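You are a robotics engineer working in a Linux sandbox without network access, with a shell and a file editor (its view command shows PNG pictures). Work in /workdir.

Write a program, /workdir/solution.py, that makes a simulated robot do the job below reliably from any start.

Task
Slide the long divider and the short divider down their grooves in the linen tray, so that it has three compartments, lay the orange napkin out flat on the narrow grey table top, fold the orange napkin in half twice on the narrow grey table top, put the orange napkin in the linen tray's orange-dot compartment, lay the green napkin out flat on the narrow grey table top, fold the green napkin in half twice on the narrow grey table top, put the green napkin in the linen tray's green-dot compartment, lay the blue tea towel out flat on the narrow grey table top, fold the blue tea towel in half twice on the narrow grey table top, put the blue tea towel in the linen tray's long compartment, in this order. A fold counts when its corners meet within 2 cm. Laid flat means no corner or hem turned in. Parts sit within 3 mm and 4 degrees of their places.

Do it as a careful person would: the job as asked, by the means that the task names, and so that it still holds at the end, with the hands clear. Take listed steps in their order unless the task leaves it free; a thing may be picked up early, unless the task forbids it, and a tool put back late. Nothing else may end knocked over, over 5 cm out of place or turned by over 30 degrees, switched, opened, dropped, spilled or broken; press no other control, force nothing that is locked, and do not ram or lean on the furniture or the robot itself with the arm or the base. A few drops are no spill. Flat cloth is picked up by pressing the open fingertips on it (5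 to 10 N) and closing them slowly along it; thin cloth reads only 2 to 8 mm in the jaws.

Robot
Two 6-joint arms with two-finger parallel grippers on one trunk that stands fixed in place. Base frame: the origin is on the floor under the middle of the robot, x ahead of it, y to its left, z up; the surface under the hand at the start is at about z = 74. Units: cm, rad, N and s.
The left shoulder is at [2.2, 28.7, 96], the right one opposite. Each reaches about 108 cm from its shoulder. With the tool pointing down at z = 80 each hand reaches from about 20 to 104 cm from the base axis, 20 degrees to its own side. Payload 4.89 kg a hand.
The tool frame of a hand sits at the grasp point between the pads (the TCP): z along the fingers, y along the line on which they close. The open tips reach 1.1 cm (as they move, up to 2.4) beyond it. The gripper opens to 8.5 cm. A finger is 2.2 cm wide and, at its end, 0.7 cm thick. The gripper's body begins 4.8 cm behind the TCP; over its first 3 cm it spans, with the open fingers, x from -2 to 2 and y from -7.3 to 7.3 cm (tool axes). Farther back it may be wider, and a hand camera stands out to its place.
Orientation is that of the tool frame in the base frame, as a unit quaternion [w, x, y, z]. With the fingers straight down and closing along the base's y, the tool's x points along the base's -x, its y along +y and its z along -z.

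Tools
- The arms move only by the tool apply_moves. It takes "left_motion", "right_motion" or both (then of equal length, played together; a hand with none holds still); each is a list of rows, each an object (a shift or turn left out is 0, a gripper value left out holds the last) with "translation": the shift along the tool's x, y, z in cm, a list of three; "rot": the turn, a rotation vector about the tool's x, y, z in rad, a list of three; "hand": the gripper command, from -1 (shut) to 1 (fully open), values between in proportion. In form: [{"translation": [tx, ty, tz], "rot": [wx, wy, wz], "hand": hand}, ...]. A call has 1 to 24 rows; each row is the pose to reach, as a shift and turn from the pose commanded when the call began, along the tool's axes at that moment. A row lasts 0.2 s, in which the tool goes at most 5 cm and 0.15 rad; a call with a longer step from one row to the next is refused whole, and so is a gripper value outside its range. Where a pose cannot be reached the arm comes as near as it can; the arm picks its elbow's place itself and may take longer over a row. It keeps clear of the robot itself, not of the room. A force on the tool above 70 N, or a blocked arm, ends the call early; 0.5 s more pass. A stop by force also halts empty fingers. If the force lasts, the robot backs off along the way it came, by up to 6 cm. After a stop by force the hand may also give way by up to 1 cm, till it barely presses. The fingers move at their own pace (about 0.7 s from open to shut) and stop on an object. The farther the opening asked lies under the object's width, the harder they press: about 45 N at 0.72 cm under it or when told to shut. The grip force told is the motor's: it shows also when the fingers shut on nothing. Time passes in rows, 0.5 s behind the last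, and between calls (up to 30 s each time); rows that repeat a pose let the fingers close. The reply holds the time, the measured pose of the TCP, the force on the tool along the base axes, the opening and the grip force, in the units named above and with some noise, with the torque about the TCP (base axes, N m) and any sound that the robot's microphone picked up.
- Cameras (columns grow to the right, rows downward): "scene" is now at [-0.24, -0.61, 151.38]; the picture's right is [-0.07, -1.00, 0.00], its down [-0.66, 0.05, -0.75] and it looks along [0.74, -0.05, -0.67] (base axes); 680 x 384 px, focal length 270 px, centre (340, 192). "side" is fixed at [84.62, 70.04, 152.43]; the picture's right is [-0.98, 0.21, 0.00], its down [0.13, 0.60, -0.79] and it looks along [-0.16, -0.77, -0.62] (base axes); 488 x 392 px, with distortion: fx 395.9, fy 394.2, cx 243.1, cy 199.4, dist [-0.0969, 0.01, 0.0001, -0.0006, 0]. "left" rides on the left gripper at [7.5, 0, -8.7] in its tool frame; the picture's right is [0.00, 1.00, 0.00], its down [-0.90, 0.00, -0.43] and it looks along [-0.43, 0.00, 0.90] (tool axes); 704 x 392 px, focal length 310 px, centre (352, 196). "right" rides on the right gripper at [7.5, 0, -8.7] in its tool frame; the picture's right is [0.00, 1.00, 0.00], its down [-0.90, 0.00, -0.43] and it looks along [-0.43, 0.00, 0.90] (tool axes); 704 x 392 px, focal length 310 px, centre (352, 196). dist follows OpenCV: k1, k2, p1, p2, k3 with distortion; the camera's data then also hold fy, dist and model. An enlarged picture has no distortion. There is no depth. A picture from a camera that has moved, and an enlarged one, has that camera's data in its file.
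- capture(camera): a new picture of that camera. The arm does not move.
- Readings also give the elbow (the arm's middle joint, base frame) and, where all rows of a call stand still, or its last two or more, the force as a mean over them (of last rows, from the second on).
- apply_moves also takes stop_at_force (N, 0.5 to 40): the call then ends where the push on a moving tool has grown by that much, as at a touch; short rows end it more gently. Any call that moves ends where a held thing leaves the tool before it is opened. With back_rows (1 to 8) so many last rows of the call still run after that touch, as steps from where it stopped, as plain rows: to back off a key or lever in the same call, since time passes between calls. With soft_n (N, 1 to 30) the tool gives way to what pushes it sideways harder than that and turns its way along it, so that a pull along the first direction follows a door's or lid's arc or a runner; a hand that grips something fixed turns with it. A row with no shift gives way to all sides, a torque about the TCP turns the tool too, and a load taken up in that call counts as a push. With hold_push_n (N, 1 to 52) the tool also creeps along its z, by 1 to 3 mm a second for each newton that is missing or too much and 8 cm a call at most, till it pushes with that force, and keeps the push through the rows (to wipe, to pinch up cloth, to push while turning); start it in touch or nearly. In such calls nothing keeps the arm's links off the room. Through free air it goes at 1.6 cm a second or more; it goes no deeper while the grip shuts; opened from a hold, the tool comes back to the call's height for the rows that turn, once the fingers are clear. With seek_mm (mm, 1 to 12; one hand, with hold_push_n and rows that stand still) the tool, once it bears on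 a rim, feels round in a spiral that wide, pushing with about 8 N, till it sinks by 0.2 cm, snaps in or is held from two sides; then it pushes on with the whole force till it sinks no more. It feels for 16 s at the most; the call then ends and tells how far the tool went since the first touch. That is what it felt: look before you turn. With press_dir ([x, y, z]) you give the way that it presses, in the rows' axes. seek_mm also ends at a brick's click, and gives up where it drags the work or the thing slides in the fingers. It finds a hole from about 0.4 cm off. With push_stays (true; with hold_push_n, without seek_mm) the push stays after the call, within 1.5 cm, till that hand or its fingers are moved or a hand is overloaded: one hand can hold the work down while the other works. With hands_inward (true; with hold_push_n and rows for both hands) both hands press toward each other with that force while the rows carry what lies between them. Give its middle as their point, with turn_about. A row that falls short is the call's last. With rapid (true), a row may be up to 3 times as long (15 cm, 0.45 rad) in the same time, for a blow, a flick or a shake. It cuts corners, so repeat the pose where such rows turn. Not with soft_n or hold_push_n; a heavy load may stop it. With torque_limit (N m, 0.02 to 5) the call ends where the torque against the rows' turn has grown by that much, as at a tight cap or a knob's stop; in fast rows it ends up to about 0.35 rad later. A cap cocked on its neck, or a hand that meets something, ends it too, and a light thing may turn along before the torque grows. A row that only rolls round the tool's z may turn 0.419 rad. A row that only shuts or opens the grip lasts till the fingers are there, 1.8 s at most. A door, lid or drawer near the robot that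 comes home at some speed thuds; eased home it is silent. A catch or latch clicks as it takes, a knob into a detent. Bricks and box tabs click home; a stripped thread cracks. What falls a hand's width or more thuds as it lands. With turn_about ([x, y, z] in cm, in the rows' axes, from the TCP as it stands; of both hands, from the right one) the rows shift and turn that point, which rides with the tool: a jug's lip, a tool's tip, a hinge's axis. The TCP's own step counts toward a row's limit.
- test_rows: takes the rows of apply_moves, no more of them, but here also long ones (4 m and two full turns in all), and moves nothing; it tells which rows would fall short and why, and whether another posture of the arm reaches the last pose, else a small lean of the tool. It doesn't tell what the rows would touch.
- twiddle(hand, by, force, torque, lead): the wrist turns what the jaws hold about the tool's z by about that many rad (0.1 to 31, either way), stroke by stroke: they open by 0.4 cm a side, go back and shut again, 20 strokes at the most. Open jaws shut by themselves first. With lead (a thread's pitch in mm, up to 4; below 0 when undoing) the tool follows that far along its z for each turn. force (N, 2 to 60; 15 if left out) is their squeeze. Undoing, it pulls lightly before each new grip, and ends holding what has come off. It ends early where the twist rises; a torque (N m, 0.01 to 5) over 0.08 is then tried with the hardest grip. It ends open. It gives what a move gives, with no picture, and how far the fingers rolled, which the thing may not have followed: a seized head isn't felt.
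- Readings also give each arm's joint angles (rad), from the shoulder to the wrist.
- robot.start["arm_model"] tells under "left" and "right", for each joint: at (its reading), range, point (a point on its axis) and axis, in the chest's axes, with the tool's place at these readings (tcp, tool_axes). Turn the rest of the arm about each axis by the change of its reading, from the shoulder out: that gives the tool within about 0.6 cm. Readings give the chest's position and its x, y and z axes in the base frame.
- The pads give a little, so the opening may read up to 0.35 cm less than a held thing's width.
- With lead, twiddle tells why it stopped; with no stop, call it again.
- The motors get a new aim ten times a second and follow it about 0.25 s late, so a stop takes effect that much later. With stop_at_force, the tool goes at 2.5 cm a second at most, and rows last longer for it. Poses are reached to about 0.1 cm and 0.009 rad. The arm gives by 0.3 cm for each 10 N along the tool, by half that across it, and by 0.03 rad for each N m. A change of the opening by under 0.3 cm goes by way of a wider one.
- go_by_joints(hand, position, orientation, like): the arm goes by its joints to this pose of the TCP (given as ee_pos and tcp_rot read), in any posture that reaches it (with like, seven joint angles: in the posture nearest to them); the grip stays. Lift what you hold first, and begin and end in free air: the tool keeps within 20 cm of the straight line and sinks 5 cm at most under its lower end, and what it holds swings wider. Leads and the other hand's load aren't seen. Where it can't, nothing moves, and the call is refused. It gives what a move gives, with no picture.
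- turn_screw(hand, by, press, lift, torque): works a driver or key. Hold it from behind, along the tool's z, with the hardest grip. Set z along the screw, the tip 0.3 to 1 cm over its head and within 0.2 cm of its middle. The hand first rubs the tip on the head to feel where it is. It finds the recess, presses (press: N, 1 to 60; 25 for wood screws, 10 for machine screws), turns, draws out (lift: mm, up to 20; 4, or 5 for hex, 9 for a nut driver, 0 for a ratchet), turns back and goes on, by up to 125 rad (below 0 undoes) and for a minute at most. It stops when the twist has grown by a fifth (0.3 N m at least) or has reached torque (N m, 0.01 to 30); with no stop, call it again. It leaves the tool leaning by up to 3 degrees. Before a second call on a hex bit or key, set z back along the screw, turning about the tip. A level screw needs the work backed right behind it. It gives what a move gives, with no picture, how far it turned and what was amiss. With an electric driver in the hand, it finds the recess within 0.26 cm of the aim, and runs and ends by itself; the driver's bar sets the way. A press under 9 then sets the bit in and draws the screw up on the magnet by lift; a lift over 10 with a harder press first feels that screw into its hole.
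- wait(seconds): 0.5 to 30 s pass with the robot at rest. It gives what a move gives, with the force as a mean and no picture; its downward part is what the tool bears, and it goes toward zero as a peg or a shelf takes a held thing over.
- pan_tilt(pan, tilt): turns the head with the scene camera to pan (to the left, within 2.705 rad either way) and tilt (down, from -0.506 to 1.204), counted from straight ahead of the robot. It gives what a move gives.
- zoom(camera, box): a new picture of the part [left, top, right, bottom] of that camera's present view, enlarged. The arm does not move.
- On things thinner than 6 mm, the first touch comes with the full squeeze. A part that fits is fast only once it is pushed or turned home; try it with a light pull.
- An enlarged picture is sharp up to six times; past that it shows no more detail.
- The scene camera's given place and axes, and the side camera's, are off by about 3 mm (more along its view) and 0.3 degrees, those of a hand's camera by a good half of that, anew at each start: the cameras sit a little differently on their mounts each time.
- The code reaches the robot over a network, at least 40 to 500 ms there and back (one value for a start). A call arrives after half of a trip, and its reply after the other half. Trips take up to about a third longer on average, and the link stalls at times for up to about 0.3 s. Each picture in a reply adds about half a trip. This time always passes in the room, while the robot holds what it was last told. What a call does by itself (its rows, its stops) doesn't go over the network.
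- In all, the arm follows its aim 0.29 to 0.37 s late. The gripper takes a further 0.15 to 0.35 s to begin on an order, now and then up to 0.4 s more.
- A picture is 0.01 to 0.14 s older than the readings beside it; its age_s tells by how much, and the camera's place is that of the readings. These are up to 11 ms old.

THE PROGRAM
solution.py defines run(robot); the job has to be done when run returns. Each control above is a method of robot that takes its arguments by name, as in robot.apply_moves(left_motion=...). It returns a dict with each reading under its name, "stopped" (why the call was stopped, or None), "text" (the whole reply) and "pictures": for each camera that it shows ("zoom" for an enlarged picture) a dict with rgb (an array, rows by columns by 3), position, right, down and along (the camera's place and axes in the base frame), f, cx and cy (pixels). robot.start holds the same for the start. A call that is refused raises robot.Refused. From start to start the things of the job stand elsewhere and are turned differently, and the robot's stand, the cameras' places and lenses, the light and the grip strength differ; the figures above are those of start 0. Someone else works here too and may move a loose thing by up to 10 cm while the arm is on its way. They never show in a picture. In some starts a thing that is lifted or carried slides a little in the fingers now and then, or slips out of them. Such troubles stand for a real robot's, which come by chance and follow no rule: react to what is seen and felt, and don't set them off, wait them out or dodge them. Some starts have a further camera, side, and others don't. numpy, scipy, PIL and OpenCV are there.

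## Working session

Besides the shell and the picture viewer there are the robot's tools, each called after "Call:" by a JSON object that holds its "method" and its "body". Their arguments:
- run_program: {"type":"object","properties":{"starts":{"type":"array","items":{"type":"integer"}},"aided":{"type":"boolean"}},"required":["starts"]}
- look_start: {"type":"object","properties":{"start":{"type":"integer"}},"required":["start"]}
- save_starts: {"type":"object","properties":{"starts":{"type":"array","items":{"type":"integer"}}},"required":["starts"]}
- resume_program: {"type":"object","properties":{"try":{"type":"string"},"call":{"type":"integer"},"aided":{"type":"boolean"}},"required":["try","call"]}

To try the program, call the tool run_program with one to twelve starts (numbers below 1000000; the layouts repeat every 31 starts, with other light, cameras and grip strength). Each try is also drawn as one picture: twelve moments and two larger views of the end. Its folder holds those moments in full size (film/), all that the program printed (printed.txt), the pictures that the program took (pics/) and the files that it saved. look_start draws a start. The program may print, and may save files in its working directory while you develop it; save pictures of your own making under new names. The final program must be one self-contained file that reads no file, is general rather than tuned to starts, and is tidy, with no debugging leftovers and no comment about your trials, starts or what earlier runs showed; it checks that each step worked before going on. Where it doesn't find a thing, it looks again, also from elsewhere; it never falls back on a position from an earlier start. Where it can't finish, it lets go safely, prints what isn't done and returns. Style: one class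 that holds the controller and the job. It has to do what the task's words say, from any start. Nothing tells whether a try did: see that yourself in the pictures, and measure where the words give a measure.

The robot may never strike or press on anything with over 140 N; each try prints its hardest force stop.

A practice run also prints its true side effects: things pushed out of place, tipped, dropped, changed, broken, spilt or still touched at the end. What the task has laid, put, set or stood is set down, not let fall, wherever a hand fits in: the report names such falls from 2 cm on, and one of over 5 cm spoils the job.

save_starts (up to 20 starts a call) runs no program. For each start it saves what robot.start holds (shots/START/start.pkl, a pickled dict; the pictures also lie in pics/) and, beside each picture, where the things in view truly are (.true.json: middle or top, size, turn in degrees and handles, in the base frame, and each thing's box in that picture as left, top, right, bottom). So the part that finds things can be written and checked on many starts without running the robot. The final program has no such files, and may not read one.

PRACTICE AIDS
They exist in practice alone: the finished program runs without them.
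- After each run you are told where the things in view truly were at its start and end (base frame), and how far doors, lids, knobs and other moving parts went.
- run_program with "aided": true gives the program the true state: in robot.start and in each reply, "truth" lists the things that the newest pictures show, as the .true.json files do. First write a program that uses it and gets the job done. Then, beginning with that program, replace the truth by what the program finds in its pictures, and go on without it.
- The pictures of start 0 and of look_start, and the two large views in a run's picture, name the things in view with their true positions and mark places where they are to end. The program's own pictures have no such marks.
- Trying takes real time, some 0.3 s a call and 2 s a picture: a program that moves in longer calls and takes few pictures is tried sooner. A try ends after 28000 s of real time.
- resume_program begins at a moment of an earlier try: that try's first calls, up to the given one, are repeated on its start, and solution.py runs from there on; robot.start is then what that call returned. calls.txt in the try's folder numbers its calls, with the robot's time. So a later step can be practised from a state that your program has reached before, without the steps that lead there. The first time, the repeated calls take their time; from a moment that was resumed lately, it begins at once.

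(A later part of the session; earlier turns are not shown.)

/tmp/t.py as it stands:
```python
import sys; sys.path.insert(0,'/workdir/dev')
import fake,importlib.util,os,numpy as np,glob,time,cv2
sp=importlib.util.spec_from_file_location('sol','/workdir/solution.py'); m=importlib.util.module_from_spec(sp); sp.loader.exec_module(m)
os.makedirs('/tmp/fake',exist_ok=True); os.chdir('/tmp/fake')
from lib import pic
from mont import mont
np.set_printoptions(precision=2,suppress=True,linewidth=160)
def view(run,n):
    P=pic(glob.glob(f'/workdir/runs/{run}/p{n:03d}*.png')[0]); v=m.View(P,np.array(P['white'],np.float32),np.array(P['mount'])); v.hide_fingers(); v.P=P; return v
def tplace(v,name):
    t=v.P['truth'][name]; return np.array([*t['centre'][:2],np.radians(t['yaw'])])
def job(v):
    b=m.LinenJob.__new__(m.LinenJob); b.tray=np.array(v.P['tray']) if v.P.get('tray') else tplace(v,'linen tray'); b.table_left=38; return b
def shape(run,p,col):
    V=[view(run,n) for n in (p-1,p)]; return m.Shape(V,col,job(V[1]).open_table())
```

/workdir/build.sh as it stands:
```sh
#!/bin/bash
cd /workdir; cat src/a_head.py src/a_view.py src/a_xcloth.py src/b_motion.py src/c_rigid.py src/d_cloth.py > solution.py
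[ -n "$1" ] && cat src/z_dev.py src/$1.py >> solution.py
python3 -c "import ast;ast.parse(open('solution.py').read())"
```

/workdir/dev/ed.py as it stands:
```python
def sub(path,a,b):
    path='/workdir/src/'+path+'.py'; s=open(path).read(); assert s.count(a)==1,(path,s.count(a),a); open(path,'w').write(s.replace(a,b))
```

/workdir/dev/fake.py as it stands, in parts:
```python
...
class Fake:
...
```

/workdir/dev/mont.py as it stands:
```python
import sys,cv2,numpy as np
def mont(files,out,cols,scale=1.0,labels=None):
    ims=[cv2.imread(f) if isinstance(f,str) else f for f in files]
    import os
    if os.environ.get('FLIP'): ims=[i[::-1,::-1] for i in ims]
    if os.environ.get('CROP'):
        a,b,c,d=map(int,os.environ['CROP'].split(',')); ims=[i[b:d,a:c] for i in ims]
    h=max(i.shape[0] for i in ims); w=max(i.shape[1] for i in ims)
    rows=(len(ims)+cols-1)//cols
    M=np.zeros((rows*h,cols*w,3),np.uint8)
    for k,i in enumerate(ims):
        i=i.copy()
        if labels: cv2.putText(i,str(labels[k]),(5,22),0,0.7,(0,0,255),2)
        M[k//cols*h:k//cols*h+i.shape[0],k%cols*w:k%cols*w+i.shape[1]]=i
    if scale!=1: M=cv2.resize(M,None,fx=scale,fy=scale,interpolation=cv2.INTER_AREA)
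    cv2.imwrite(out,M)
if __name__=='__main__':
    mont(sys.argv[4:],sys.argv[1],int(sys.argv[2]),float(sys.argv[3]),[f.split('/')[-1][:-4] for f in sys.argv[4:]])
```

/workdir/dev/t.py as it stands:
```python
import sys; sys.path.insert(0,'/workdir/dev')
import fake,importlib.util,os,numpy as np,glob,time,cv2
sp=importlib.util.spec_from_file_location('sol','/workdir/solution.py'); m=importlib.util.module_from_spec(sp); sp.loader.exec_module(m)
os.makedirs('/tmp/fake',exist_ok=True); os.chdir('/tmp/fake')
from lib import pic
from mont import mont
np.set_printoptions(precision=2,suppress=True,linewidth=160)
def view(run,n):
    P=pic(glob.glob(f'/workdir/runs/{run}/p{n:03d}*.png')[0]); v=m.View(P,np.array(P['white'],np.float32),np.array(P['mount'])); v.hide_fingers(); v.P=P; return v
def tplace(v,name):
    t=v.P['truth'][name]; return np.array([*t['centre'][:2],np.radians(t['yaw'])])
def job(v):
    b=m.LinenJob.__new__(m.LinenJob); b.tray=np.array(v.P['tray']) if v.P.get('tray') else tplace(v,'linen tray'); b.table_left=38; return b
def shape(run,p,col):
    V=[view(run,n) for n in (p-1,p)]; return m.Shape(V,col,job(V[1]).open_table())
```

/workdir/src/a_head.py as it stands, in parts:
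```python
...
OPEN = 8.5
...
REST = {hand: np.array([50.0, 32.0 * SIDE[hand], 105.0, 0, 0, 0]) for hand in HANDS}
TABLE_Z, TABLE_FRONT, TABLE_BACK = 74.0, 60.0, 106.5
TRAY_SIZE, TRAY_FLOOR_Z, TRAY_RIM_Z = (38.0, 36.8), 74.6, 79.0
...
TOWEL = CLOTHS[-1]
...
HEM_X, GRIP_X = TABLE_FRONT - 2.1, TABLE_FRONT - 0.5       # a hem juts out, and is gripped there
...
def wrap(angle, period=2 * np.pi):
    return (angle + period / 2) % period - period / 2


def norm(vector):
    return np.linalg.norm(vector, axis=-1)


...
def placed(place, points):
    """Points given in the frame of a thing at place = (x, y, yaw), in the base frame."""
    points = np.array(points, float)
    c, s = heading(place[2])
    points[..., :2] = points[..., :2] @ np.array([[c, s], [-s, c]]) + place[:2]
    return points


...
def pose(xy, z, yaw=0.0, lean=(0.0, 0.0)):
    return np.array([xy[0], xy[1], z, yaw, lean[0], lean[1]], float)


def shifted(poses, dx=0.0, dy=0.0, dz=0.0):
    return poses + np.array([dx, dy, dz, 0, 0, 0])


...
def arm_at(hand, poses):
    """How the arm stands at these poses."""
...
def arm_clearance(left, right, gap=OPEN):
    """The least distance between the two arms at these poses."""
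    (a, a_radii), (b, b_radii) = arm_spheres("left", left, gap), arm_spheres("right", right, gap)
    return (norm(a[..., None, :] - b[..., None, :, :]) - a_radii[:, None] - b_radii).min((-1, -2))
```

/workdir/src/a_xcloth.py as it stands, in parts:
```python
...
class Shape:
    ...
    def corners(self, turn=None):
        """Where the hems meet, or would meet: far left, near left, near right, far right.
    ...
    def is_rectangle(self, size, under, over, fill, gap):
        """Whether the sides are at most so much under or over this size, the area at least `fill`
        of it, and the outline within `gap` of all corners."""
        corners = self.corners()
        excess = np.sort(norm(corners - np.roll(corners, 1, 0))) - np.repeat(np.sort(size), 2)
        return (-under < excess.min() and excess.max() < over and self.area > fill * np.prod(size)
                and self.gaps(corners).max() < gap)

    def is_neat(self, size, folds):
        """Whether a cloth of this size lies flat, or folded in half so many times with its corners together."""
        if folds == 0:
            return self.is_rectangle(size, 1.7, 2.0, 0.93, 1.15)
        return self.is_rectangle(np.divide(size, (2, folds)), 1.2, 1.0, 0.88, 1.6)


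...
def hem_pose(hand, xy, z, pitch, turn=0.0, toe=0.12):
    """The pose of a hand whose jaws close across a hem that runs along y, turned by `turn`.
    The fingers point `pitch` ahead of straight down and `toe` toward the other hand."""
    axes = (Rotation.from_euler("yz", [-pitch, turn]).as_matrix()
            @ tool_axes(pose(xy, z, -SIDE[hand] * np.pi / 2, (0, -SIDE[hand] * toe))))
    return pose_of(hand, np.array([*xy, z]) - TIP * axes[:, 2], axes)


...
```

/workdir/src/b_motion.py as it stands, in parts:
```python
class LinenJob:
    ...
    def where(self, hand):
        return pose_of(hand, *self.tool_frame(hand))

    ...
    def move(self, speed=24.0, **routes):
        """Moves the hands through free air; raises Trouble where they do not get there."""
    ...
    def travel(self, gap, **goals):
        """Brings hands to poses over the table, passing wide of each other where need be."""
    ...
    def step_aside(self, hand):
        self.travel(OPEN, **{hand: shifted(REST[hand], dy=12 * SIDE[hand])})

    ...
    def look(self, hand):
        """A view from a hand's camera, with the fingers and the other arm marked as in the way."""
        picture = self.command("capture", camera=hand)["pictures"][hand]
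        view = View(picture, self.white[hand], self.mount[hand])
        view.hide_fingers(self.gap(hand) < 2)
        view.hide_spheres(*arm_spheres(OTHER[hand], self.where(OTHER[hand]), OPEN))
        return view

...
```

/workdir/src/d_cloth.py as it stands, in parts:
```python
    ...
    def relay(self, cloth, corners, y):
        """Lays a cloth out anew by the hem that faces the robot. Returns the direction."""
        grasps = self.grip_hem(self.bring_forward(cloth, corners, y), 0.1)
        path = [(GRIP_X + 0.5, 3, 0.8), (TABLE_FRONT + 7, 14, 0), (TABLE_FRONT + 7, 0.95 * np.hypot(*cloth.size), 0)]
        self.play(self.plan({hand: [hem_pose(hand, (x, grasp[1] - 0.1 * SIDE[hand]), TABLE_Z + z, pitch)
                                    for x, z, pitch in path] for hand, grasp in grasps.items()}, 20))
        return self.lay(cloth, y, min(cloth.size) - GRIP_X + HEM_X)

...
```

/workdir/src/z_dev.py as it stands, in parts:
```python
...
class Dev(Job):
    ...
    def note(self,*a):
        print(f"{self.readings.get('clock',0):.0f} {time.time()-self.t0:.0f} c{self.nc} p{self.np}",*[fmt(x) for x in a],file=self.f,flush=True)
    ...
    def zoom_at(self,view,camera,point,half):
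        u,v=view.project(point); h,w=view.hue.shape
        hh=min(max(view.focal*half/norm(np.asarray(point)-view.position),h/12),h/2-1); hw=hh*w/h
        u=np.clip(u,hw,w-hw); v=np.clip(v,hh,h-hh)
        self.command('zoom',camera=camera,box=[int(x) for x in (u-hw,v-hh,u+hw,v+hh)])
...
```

View /tmp/m1.png

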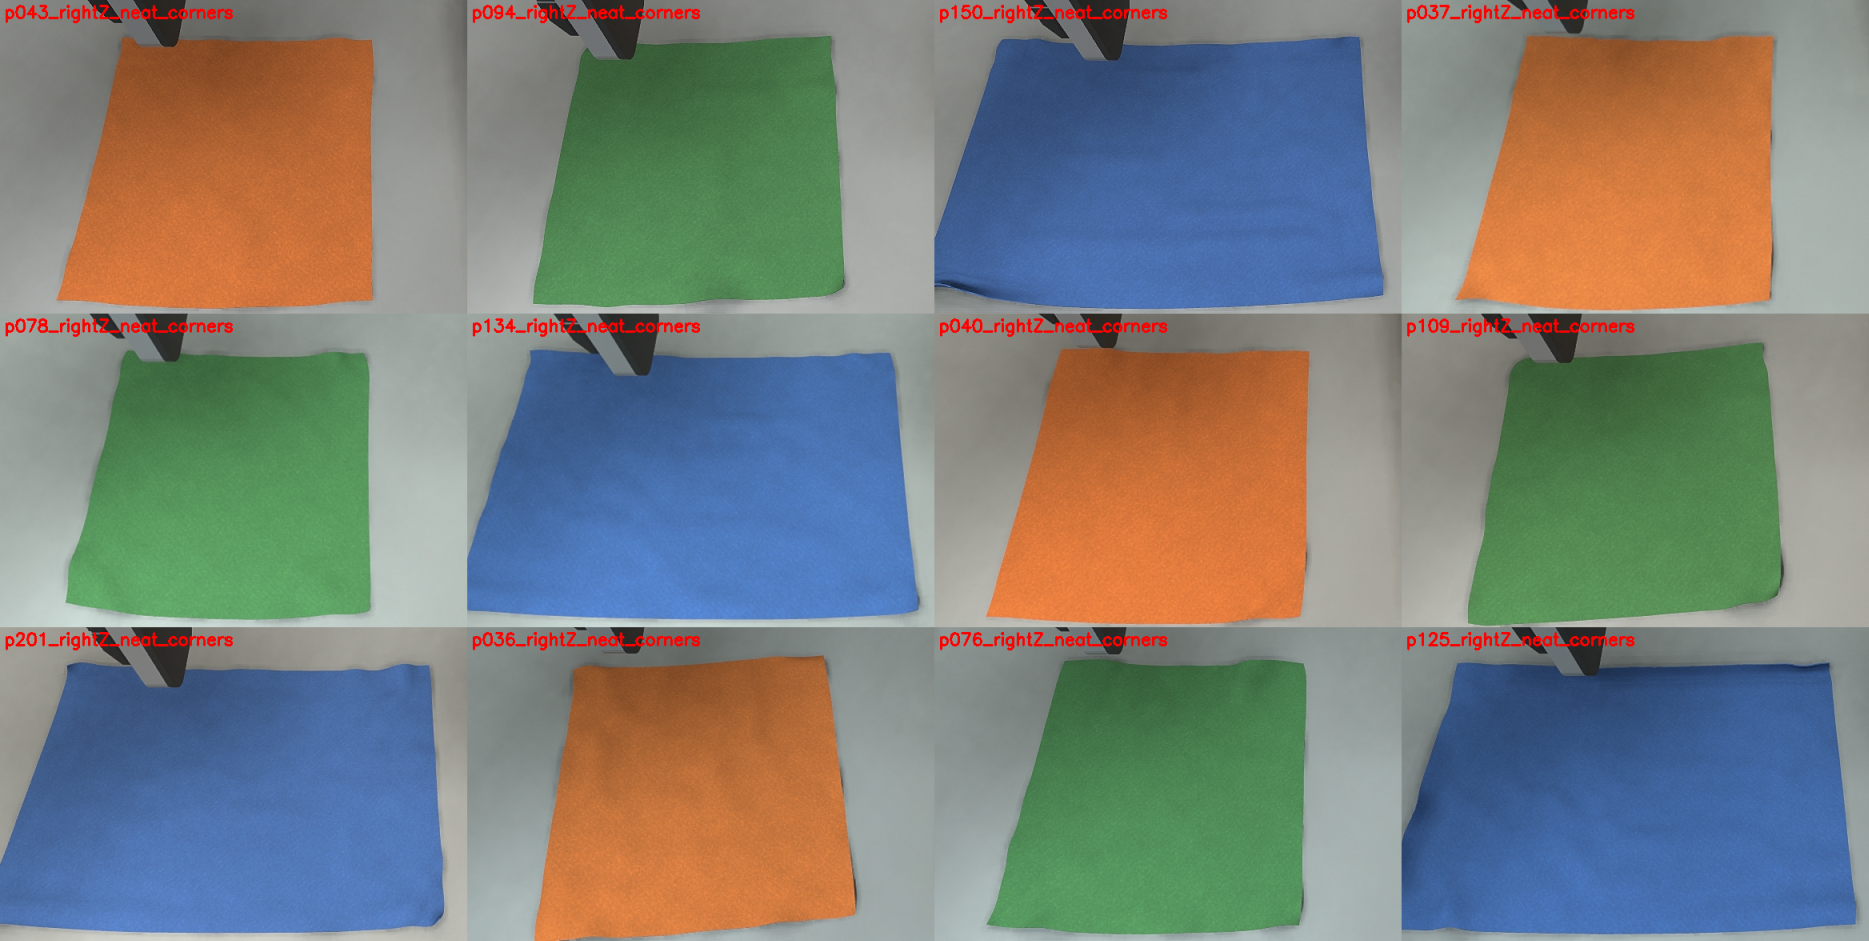

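View /tmp/m2.png

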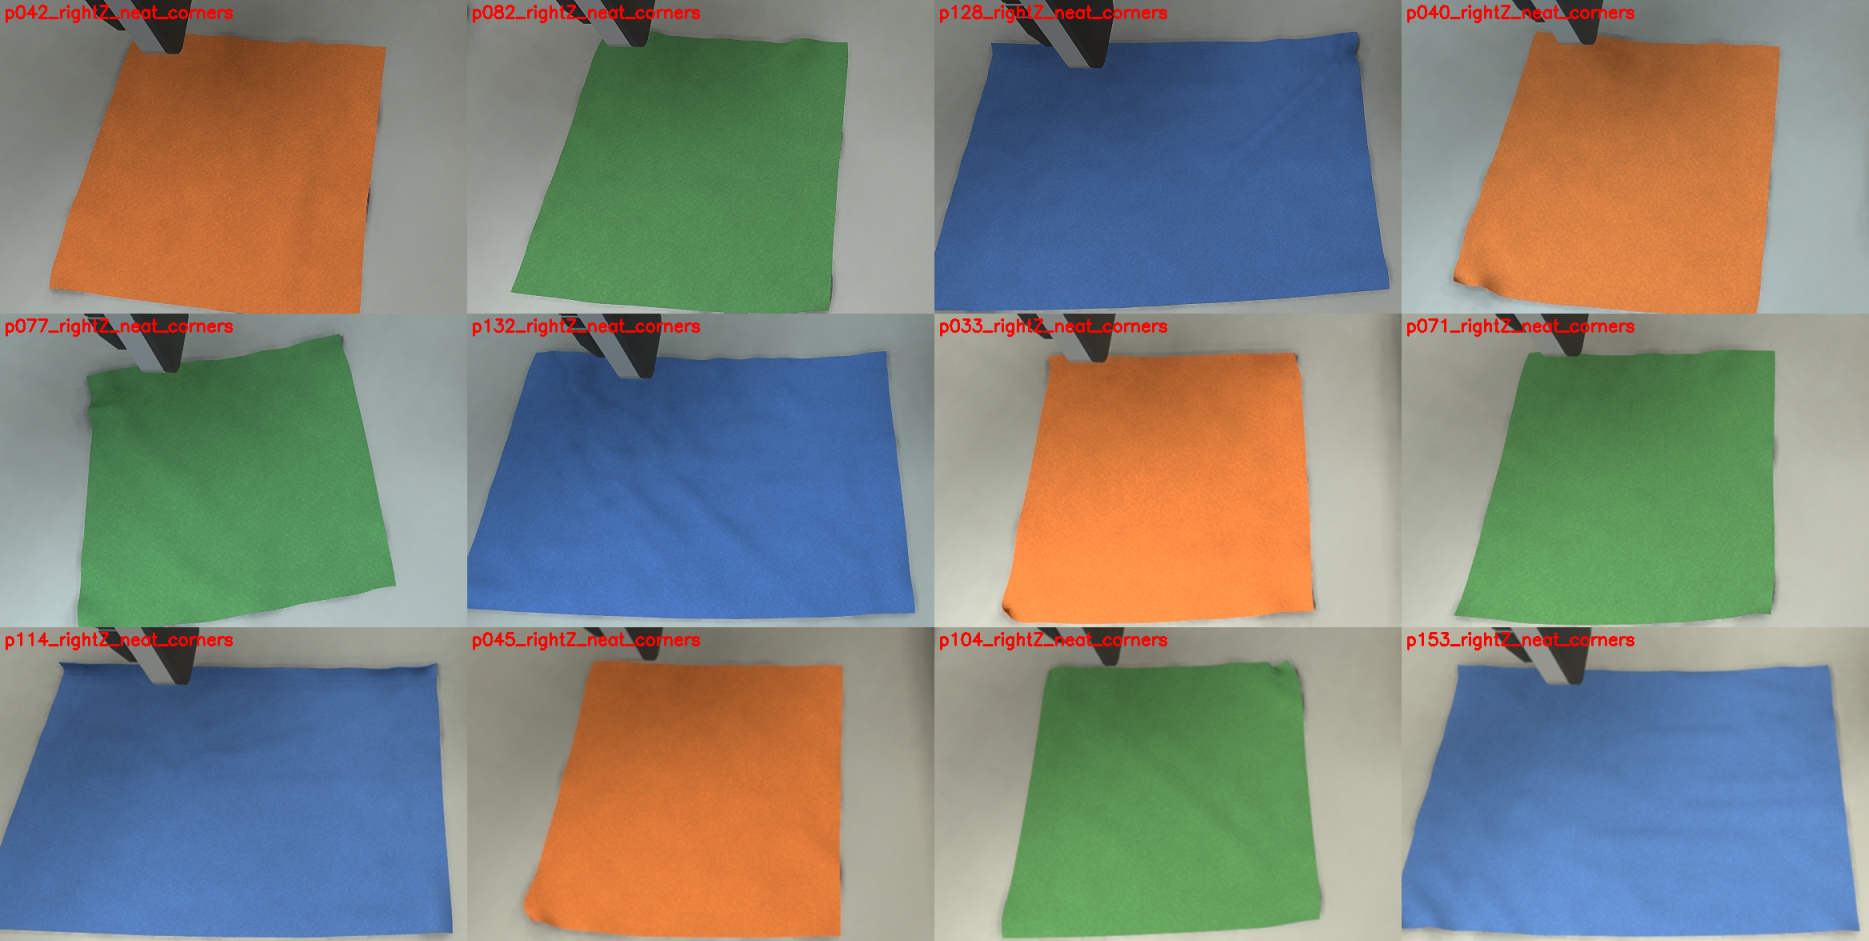

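View /tmp/m3.png

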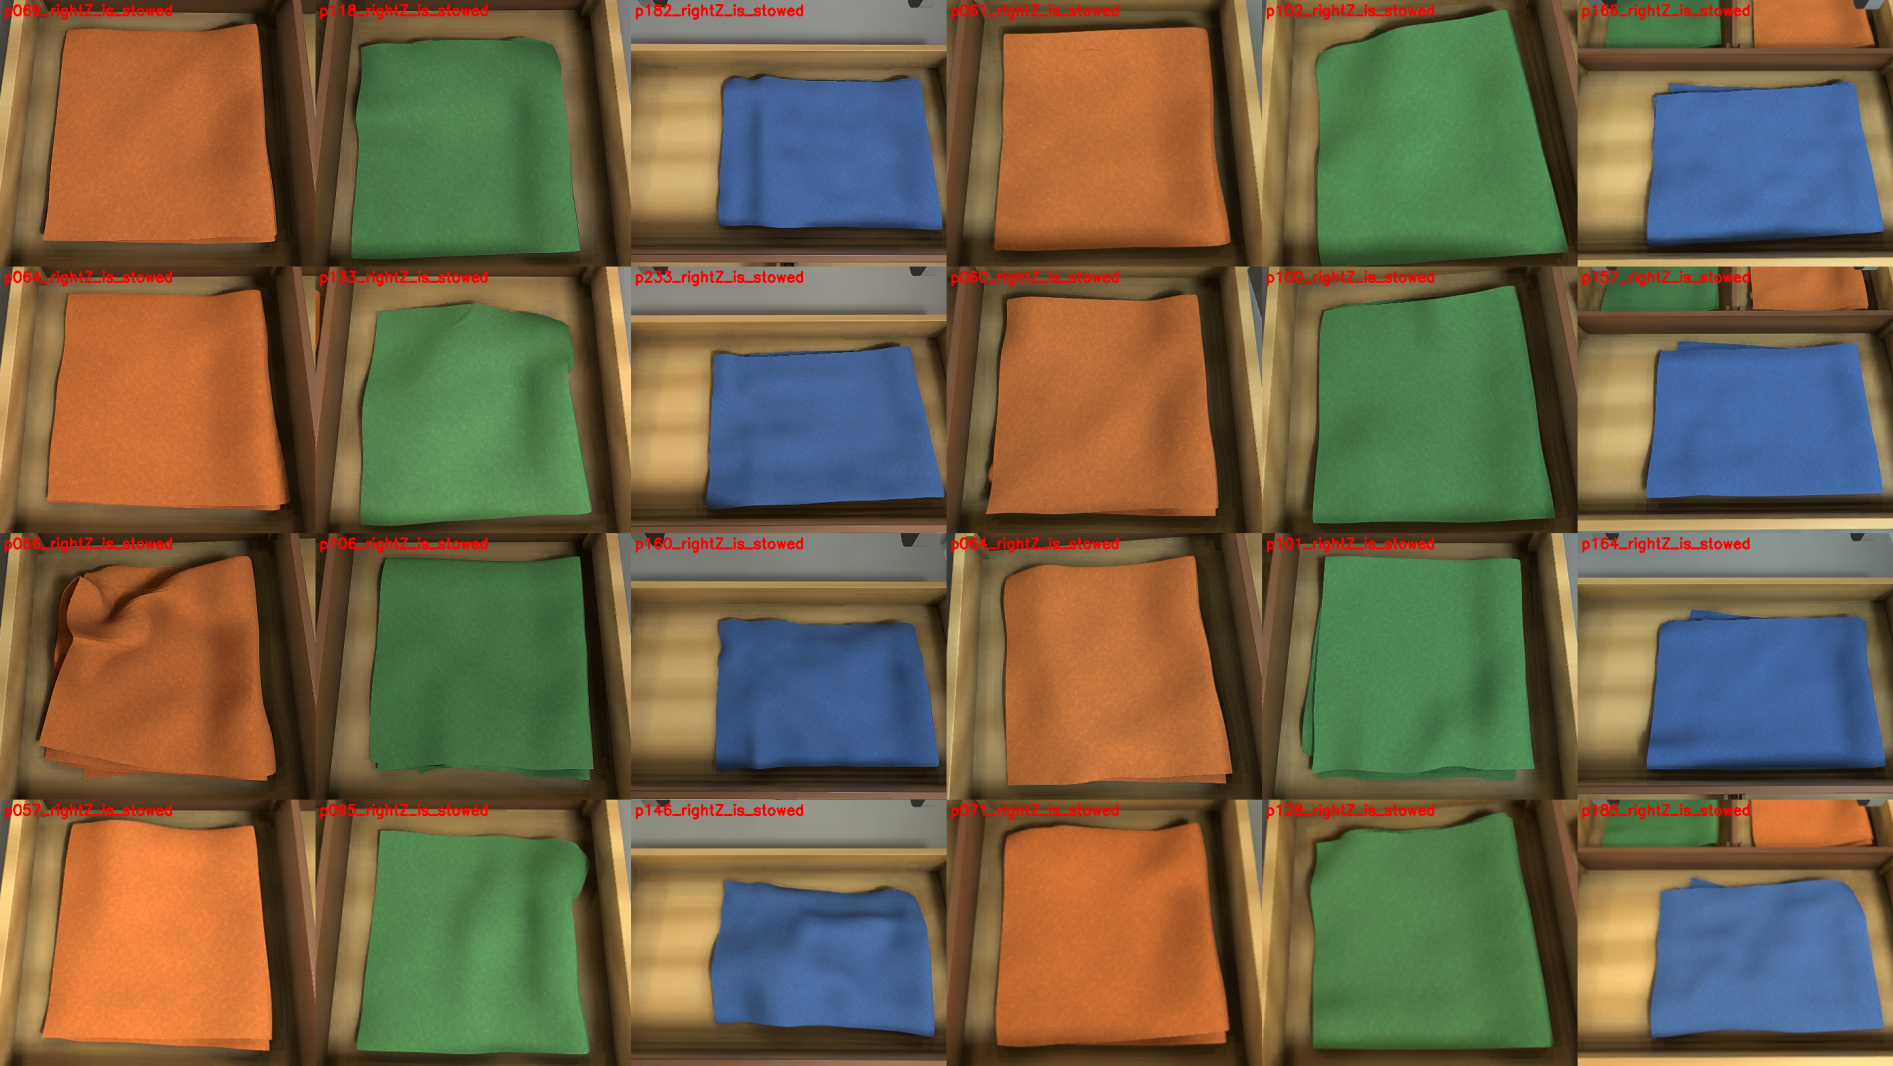

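```bash
cd /workdir; ls runs/030_start33/ | grep -E "p(07[3-9]|08|09|10|11)" | grep png | tr '\n' ' '; d=runs/030_start33; FLIP=1 python3 dev/mont.py /tmp/m.png 3 0.9 $d/p078*.png $d/p080*.png $d/p092*.png $d/p102*.png $d/p111*.png $d/p118*.png  runs/030_start39/p033*.png runs/030_start39/p035*.png runs/030_start39/p042*.png
```

```text
p073_right_flatten.png p074_left_flatten.png p075_right_flatten.png p076_scene_hanging_length.png p077_left_flatten.png p078_right_flatten.png p079_left_bring_forward.png p080_right_bring_forward.png p081_left_flatten.png p082_right_flatten.png p083_left_neat_corners.png p084_right_neat_corners.png p085_rightZ_neat_corners.png p086_left_survey.png p087_right_survey.png p088_left_flatten.png p089_right_flatten.png p090_left_neat_corners.png p091_right_neat_corners.png p092_rightZ_neat_corners.png p093_left_survey.png p094_right_survey.png p095_left_flatten.png p096_right_flatten.png p097_scene_hanging_length.png p098_left_flatten.png p099_right_flatten.png p100_left_neat_corners.png p101_right_neat_corners.png p102_rightZ_neat_corners.png p103_left_survey.png p104_right_survey.png p105_left_flatten.png p106_right_flatten.png p107_left_neat_corners.png p108_right_neat_corners.png p109_rightZ_neat_corners.png p110_left_bring_forward.png p111_right_bring_forward.png p112_left_aim.png p113_right_aim.png p114_left_aim.png p115_right_aim.png p116_left_neat_corners.png p117_right_neat_corners.png p118_rightZ_neat_corners.png p119_left_bring_forward.png top073_flatten.png top075_flatten.png top078_flatten.png top080_bring_forward.png top082_flatten.png top084_neat_corners.png top089_flatten.png top091_neat_corners.png top096_flatten.png top099_flatten.png top101_neat_corners.png top106_flatten.png top108_neat_corners.png top111_bring_forward.png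 top117_neat_corners.png 
```

View /tmp/m.png

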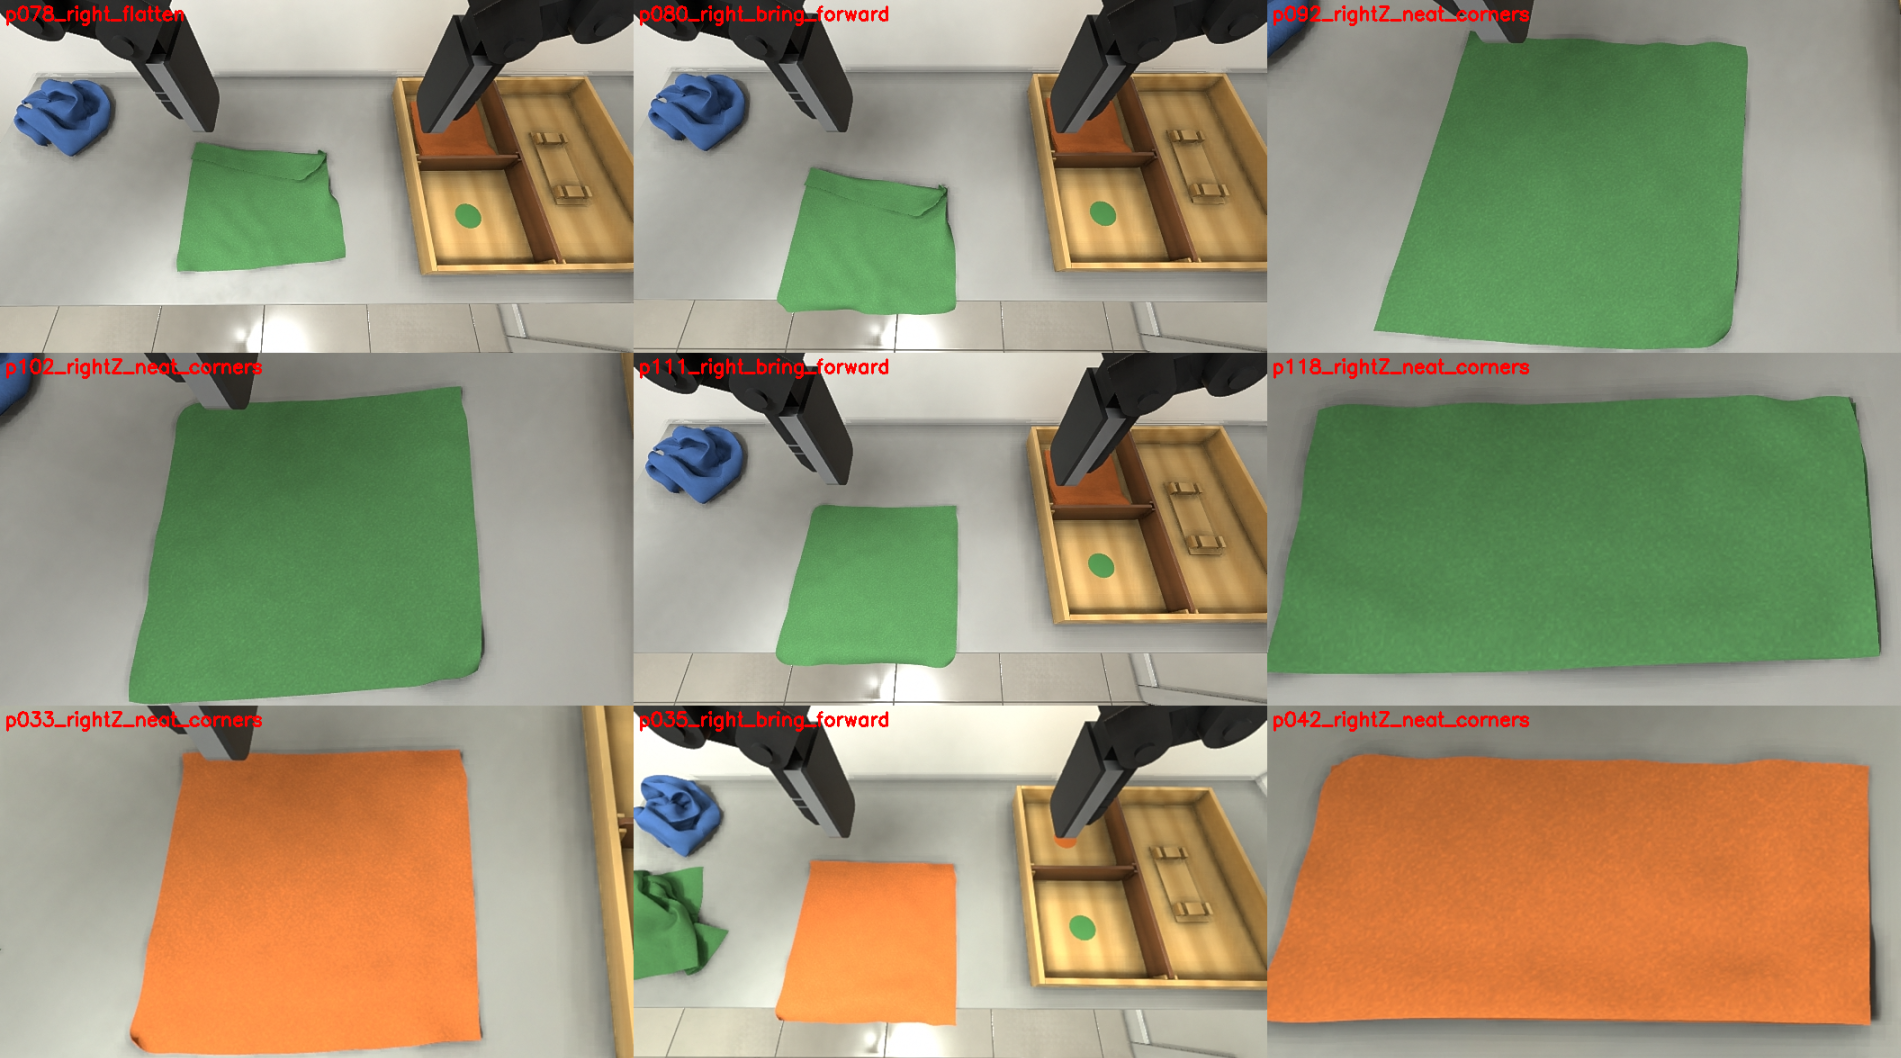

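```bash
cd /workdir; fs=""; for s in 32 34 37 41; do d=runs/030_start$s; z=($(ls $d/p*Z_neat_corners.png | tail -3)); e=$(ls $d/p*Z_is_stowed.png | tail -1); fs="$fs ${z[0]} ${z[2]} $e"; done; FLIP=1 python3 dev/mont.py /tmp/m.png 3 0.85 $fs; sed -n '/> fold blue/,$p' runs/030_start37/log.txt | cut -c1-190
```

```text
937 1885 c471 p132 > fold blue -4.78
944 1895 c473 p132 slid (0.21 0.12) (74.12 74.14) [69.27,-5.15,-0.01] [62.9,-4.78,0.0]
946 1900 c476 p134 SEE bring_forward 0.95 sides [43.3,29.0,43.0,29.5] gaps [0.7,0.4,0.6,0.4] at [73.25,-4.62,0.0] nearx [59.1,58.6]
956 1911 c480 p134 grip l [59.65,15.62,74.31,-1.64,1.07,-0.15] F [0.0,0.0,0.0] gap 0.18 gf 18 r [59.67,-25.17,74.41,1.64,1.08,0.14] F [1.0,-0.0,3.0] gap 0.18 gf 28
959 1921 c482 p135 aim [-1.0,0.3]
959 1922 c483 p136 aim [-0.5,0.4]
961 1928 c485 p137 aim [-0.1,0.0]
961 1929 c486 p138 aim [-0.2,0.1]
970 1949 c492 p140 SEE neat_corners 0.49 sides [43.3,14.8,44.3,14.8] gaps [0.5,0.5,0.4,0.4] at [80.54,-4.13,0.02] nearx [73.1,73.9]
970 1950 c493 p141 > fold blue 7.58
984 1982 c496 p141 slid (0.11 0.1) (74.32 74.46) [80.87,-4.24,1.59] [79.79,7.58,0.0]
987 1988 c499 p143 SEE bring_forward 0.48 sides [14.5,44.3,14.5,43.8] gaps [0.5,0.5,0.7,0.5] at [80.37,7.68,0.02] nearx [58.0,58.5]
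997 2001 c503 p143 grip l [59.49,12.77,74.48,-1.64,1.07,-0.15] F [1.0,0.0,2.0] gap 0.27 gf 29 r [59.6,0.8,74.57,1.65,1.07,0.15] F [0.0,-0.0,0.0] gap 0.25 gf 24
1001 2018 c505 p144 aim [-0.6,0.1]
1001 2019 c506 p145 aim [-0.3,-0.0]
1004 2030 c508 p146 aim [-0.2,-0.1]
1004 2031 c509 p147 aim [-0.0,-0.0]
1013 2052 c515 p149 SEE neat_corners 0.25 sides [15.0,22.3,15.0,22.1] gaps [0.5,0.6,0.7,0.6] at [75.0,8.33,-0.04] nearx [64.2,63.5]
1013 2053 c516 p150 > return_stand
1018 2057 c519 p152 < stand_on_table None
1026 2063 c522 p153 < stand_in_tray [83.5,-73.0,1.4]
1026 2063 c522 p153 > carry [83.5,-73.0,1.4] 5.4 4.6 [72.25,-11.75,0.12]
1035 2068 c525 p153 grip r [78.75,-72.29,74.38,-0.17,-0.0,-0.01] F [-0.0,-0.0,0.0] gap 5.44 gf 29
1050 2082 c533 p155 < stand_on_table [72.5,-12.25,0.12]
1055 2086 c536 p157 SEE neat_corners 0.25 sides [14.9,22.3,14.8,22.0] gaps [0.4,0.5,0.6,0.5] at [74.99,8.3,-0.04] nearx [64.2,63.5]
1055 2086 c537 p158 > stow blue 7.58
1064 2097 c540 p158 slid (0.15) (74.29) [68.85,8.47,-0.03] [62.9,7.58,0.0]
1066 2102 c543 p160 SEE bring_forward 0.25 sides [15.0,22.3,14.7,21.8] gaps [0.4,0.5,0.4,0.6] at [69.25,7.88,0.0] nearx [58.1,58.4]
1079 2116 c548 p160 grip r [59.7,7.6,74.6,1.57,1.08,0.0] F [1.0,0.0,2.0] gap 0.42 gf 28
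1088 2149 c551 p161 fit [0.03,-0.01,-0.0] 0.87
1104 2184 c558 p162 intray True 0.98 [15.0,22.2,14.8,22.7] [0.3,0.5,0.6,1.2]
1104 2185 c560 p164 STOWED True [[-7.9,-13.8,76.0],[6.0,-14.5,74.9],[6.1,8.1,74.7],[-8.0,7.8,76.8]]
1109 2187 c561 p164 END
```

View /tmp/m.png

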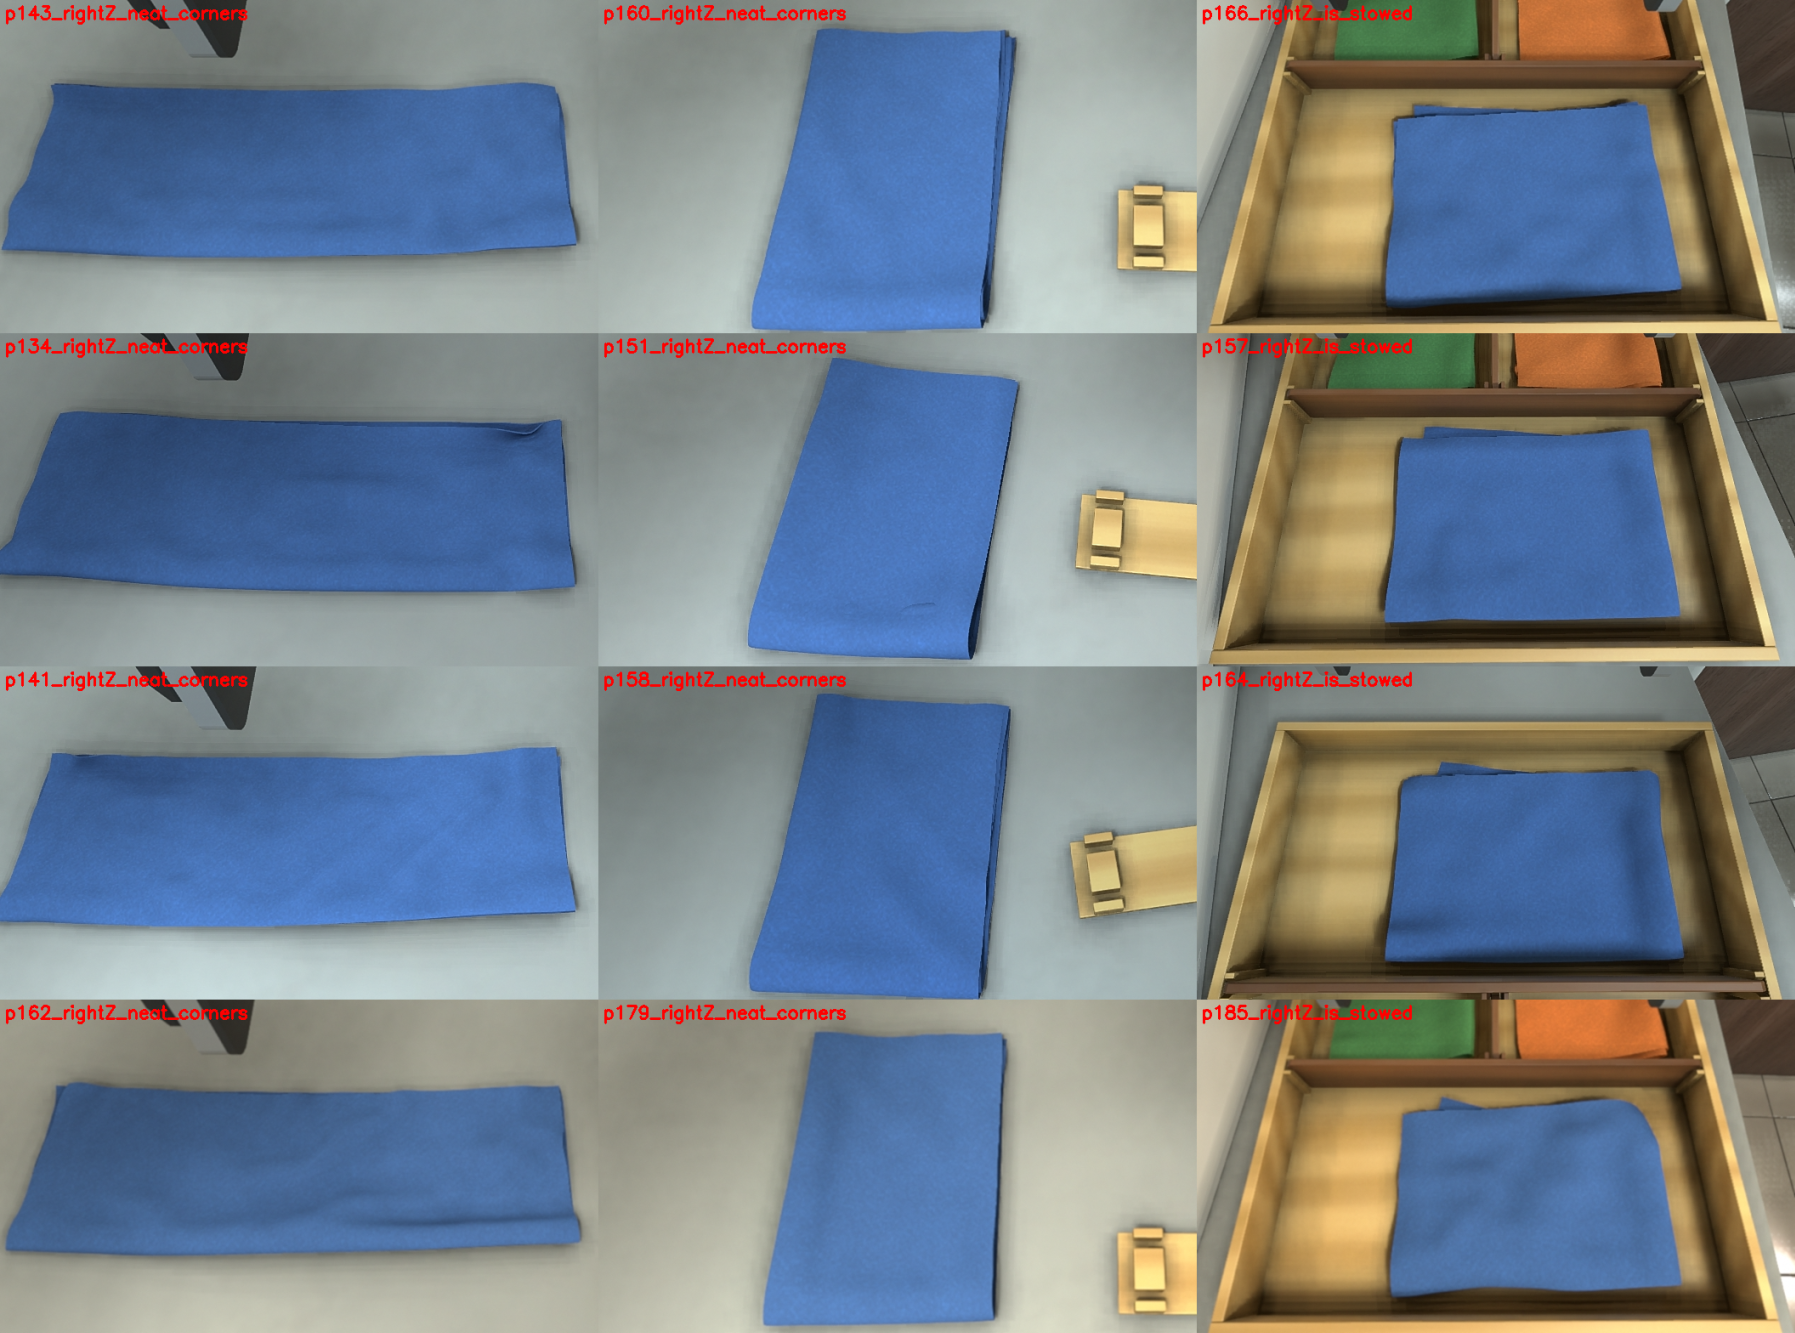

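```bash
cd /workdir; cat > /tmp/e4.py <<'EOF'
import sys; sys.path.insert(0,'dev')
from ed import sub
sub('a_xcloth','''    def is_neat(self, size, folds):
        """Whether a cloth of this size lies flat, or folded in half so many times with its corners together."""
        if folds == 0:
            return self.is_rectangle(size, 1.7, 2.0, 0.93, 1.15)
''','''    def is_neat(self, size, folds, slack=0.5):
        """Whether a cloth of this size lies flat, with so much slack for curls at its corners, or
        folded in half so many times with its corners together."""
        if folds == 0:
            return self.is_rectangle(size, 1.0 + 2 * slack, 2.0, 0.94 - 0.04 * slack, 0.85 + slack)
''')
sub('d_cloth','''        way, missed, drawn_in, areas = None, False, False, []
''','''        way, missed, drawn_in, areas, slack = None, False, False, [], 0.0
''')
sub('d_cloth','''            if shape.is_neat(cloth.size, 0) and size[1] > max(cloth.size) - 2 and front > TABLE_FRONT:
                return shape
''','''            almost = shape.is_neat(cloth.size, 0) and size[1] > max(cloth.size) - 2 and front > TABLE_FRONT
            if almost and shape.is_neat(cloth.size, 0, slack):
                return
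            slack = min(slack + 0.07 * almost, 0.35)
''')
sub('d_cloth','''                if stalled or folded:
''','''                if almost:
                    way = self.relay(cloth, shape.corners(), y)
                elif stalled or folded:
''')
sub('d_cloth','''flat with a long hem toward the robot. Returns its shape."""''','''flat with a long hem toward the robot."""''')
EOF
python3 /tmp/e4.py
cat > src/lay.py <<'EOF'
class Lay(Dev):
    def side(self,tag):
        self.tag=tag; self.zoom_at(self.cam,'left',self.spot,self.half); self.tag=''
    def check_tray(self,near,tol,colour=None):
        if colour and not getattr(self,'did'+colour,False):
            setattr(self,'did'+colour,True)
            try: self.trial(colour)
            except Trouble as t: self.note('TRIAL FAILED',t)
            self.step_aside('left')
        super().check_tray(near,tol,colour)
    def stow(self,cloth,corners,y):
        self.held=norm(corners[[0,3]]-corners[1:3]).mean()-GRIP_X+HEM_X
        super().stow(cloth,corners,y)
    def trial(self,colour):
        h=self.held; y0=6 if colour=='blue' else -3; x0=86 if colour=='blue' else 78
        P=lambda run,z,pitch=0.15:hem_pose('right',(x0,y0-run),TABLE_Z+z,pitch,-np.pi/2,0)
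        self.move(speed=14,right=[P(h-2.6,h+8)])
        self.travel(OPEN,left=pose((x0-19,y0-h/2+3),88,0,(0.85,0)))
        self.cam=self.look('left'); self.spot=np.array([x0-5,y0-h/2,77]); self.half=h*0.42
        def go(tag,*ps): self.move(speed=8,right=[P(*p) for p in ps]); self.side(tag)
        go('a0',(h-2.6,h+2.5)); go('a1',(h-1.2,h+1.2),(h-3,h-0.7)); go('a2',(h/2,h/2+1.8)); go('a3',(2.2,3.8),(0,1.7))
        go('a4',(-2,1.7)); go('a5',(-4,1.7,0.6))
        go('b0',(h/2,h/2+3),(h-2,h+5),(h+3,h+2.5),(h-1,h-0.5)); go('b1',(h/2-1,h/2+1),(0,4.5)); go('b2',(0,1.7))
        go('c0',(h/2,h/2+3),(h-2,h+5,0.7),(h-2,h+1.5,0.7),(h-3,h-0.7,0.7)); go('c1',(h/2,h/2+1.8,0.7),(2.2,3.8,0.7),(0,1.7,0.7))
        go('c2',(-3,3,0.7))
        self.move(speed=10,right=[P(h/2,h/2+3),P(h-2,h+8)])
    def stowing_route(self,cloth,length,toe):
        if cloth is not TOWEL: return super().stowing_route(cloth,length,toe)
        turn = wrap(self.tray[2] + np.pi / 2 + 0.7, np.pi) - 0.7
        place = np.append(placed(self.tray, cloth.compartment[:2]), turn)
        held = length - GRIP_X + HEM_X
        last = length / 2 - held + 1.5 - 3.0
        path = [(held+3, held + 8), (held+3, held + 2.5), (held/2+2, held/2+1.8), (3, 4.5), (0, 4), (0, 1.7)]
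        return np.array([hem_pose("right", placed(place, (last + run, 0)), TRAY_FLOOR_Z + z, 0.15, turn, toe) for run, z in path])
def run(robot):
    b=Lay(robot); b.limit=7000
    try: b.run()
    except Exception: b.note(traceback.format_exc())
    b.note('END')
EOF
./build.sh lay; cat > /tmp/t2.py <<'EOF'
import sys; sys.path.insert(0,'/workdir/dev')
from t import *
import fake
for col,h in (('orange',12.4),('blue',20.3)):
    f=fake.Fake(0); b=m.Lay(f); b.held=h; b.side=lambda t:print(t,round(float(m.arm_clearance(b.where('left'),b.where('right'))),1),end='; ')
    b.travel(8.5,left=m.shifted(m.REST['left'],dy=12),right=m.hem_pose('right',(70,0),95,0.15,0,0)); b.trial(col); b.step_aside('left')
    print(m.arm_at('left',m.pose((59,-6),88,0,(0.85,0))))
EOF
python3 /tmp/t2.py
```

```text
a0 12.7; a1 10.8; a2 9.6; a3 8.8; a4 9.0; a5 3.4; b0 11.1; b1 8.6; b2 8.8; c0 10.2; c1 4.0; c2 2.9; Arm(axes=array([[-0.66,  0.  ,  0.75],
       [ 0.  ,  1.  ,  0.  ],
       [-0.75,  0.  , -0.66]]), wrist=array([ 39.02,  -6.  , 105.56]), link=array([ 0.57, -0.51,  0.64]), outward=array([ 0.74, -0.67,  0.  ]), sideways=array([ 0.67,  0.74, -0.  ]), stretch=np.float64(49.15112479579454), roll=np.float64(-0.538974217324713))
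a0 17.8; a1 16.0; a2 10.6; a3 4.3; a4 3.8; Traceback (most recent call last):
  File "/tmp/t2.py", line 6, in <module>
    b.travel(8.5,left=m.shifted(m.REST['left'],dy=12),right=m.hem_pose('right',(70,0),95,0.15,0,0)); b.trial(col); b.step_aside('left')
                                                                                                     ~~~~~~~^^^^^
  File "/workdir/solution.py", line 1863, in trial
    go('a4',(-2,1.7)); go('a5',(-4,1.7,0.6))
                       ~~^^^^^^^^^^^^^^^^^^^
  File "/workdir/solution.py", line 1861, in go
    def go(tag,*ps): self.move(speed=8,right=[P(*p) for p in ps]); self.side(tag)
                     ~~~~~~~~~^^^^^^^^^^^^^^^^^^^^^^^^^^^^^^^^^^^
  File "/workdir/solution.py", line 866, in move
    raise Trouble("the arms would meet")
sol.Trouble: the arms would meet
```

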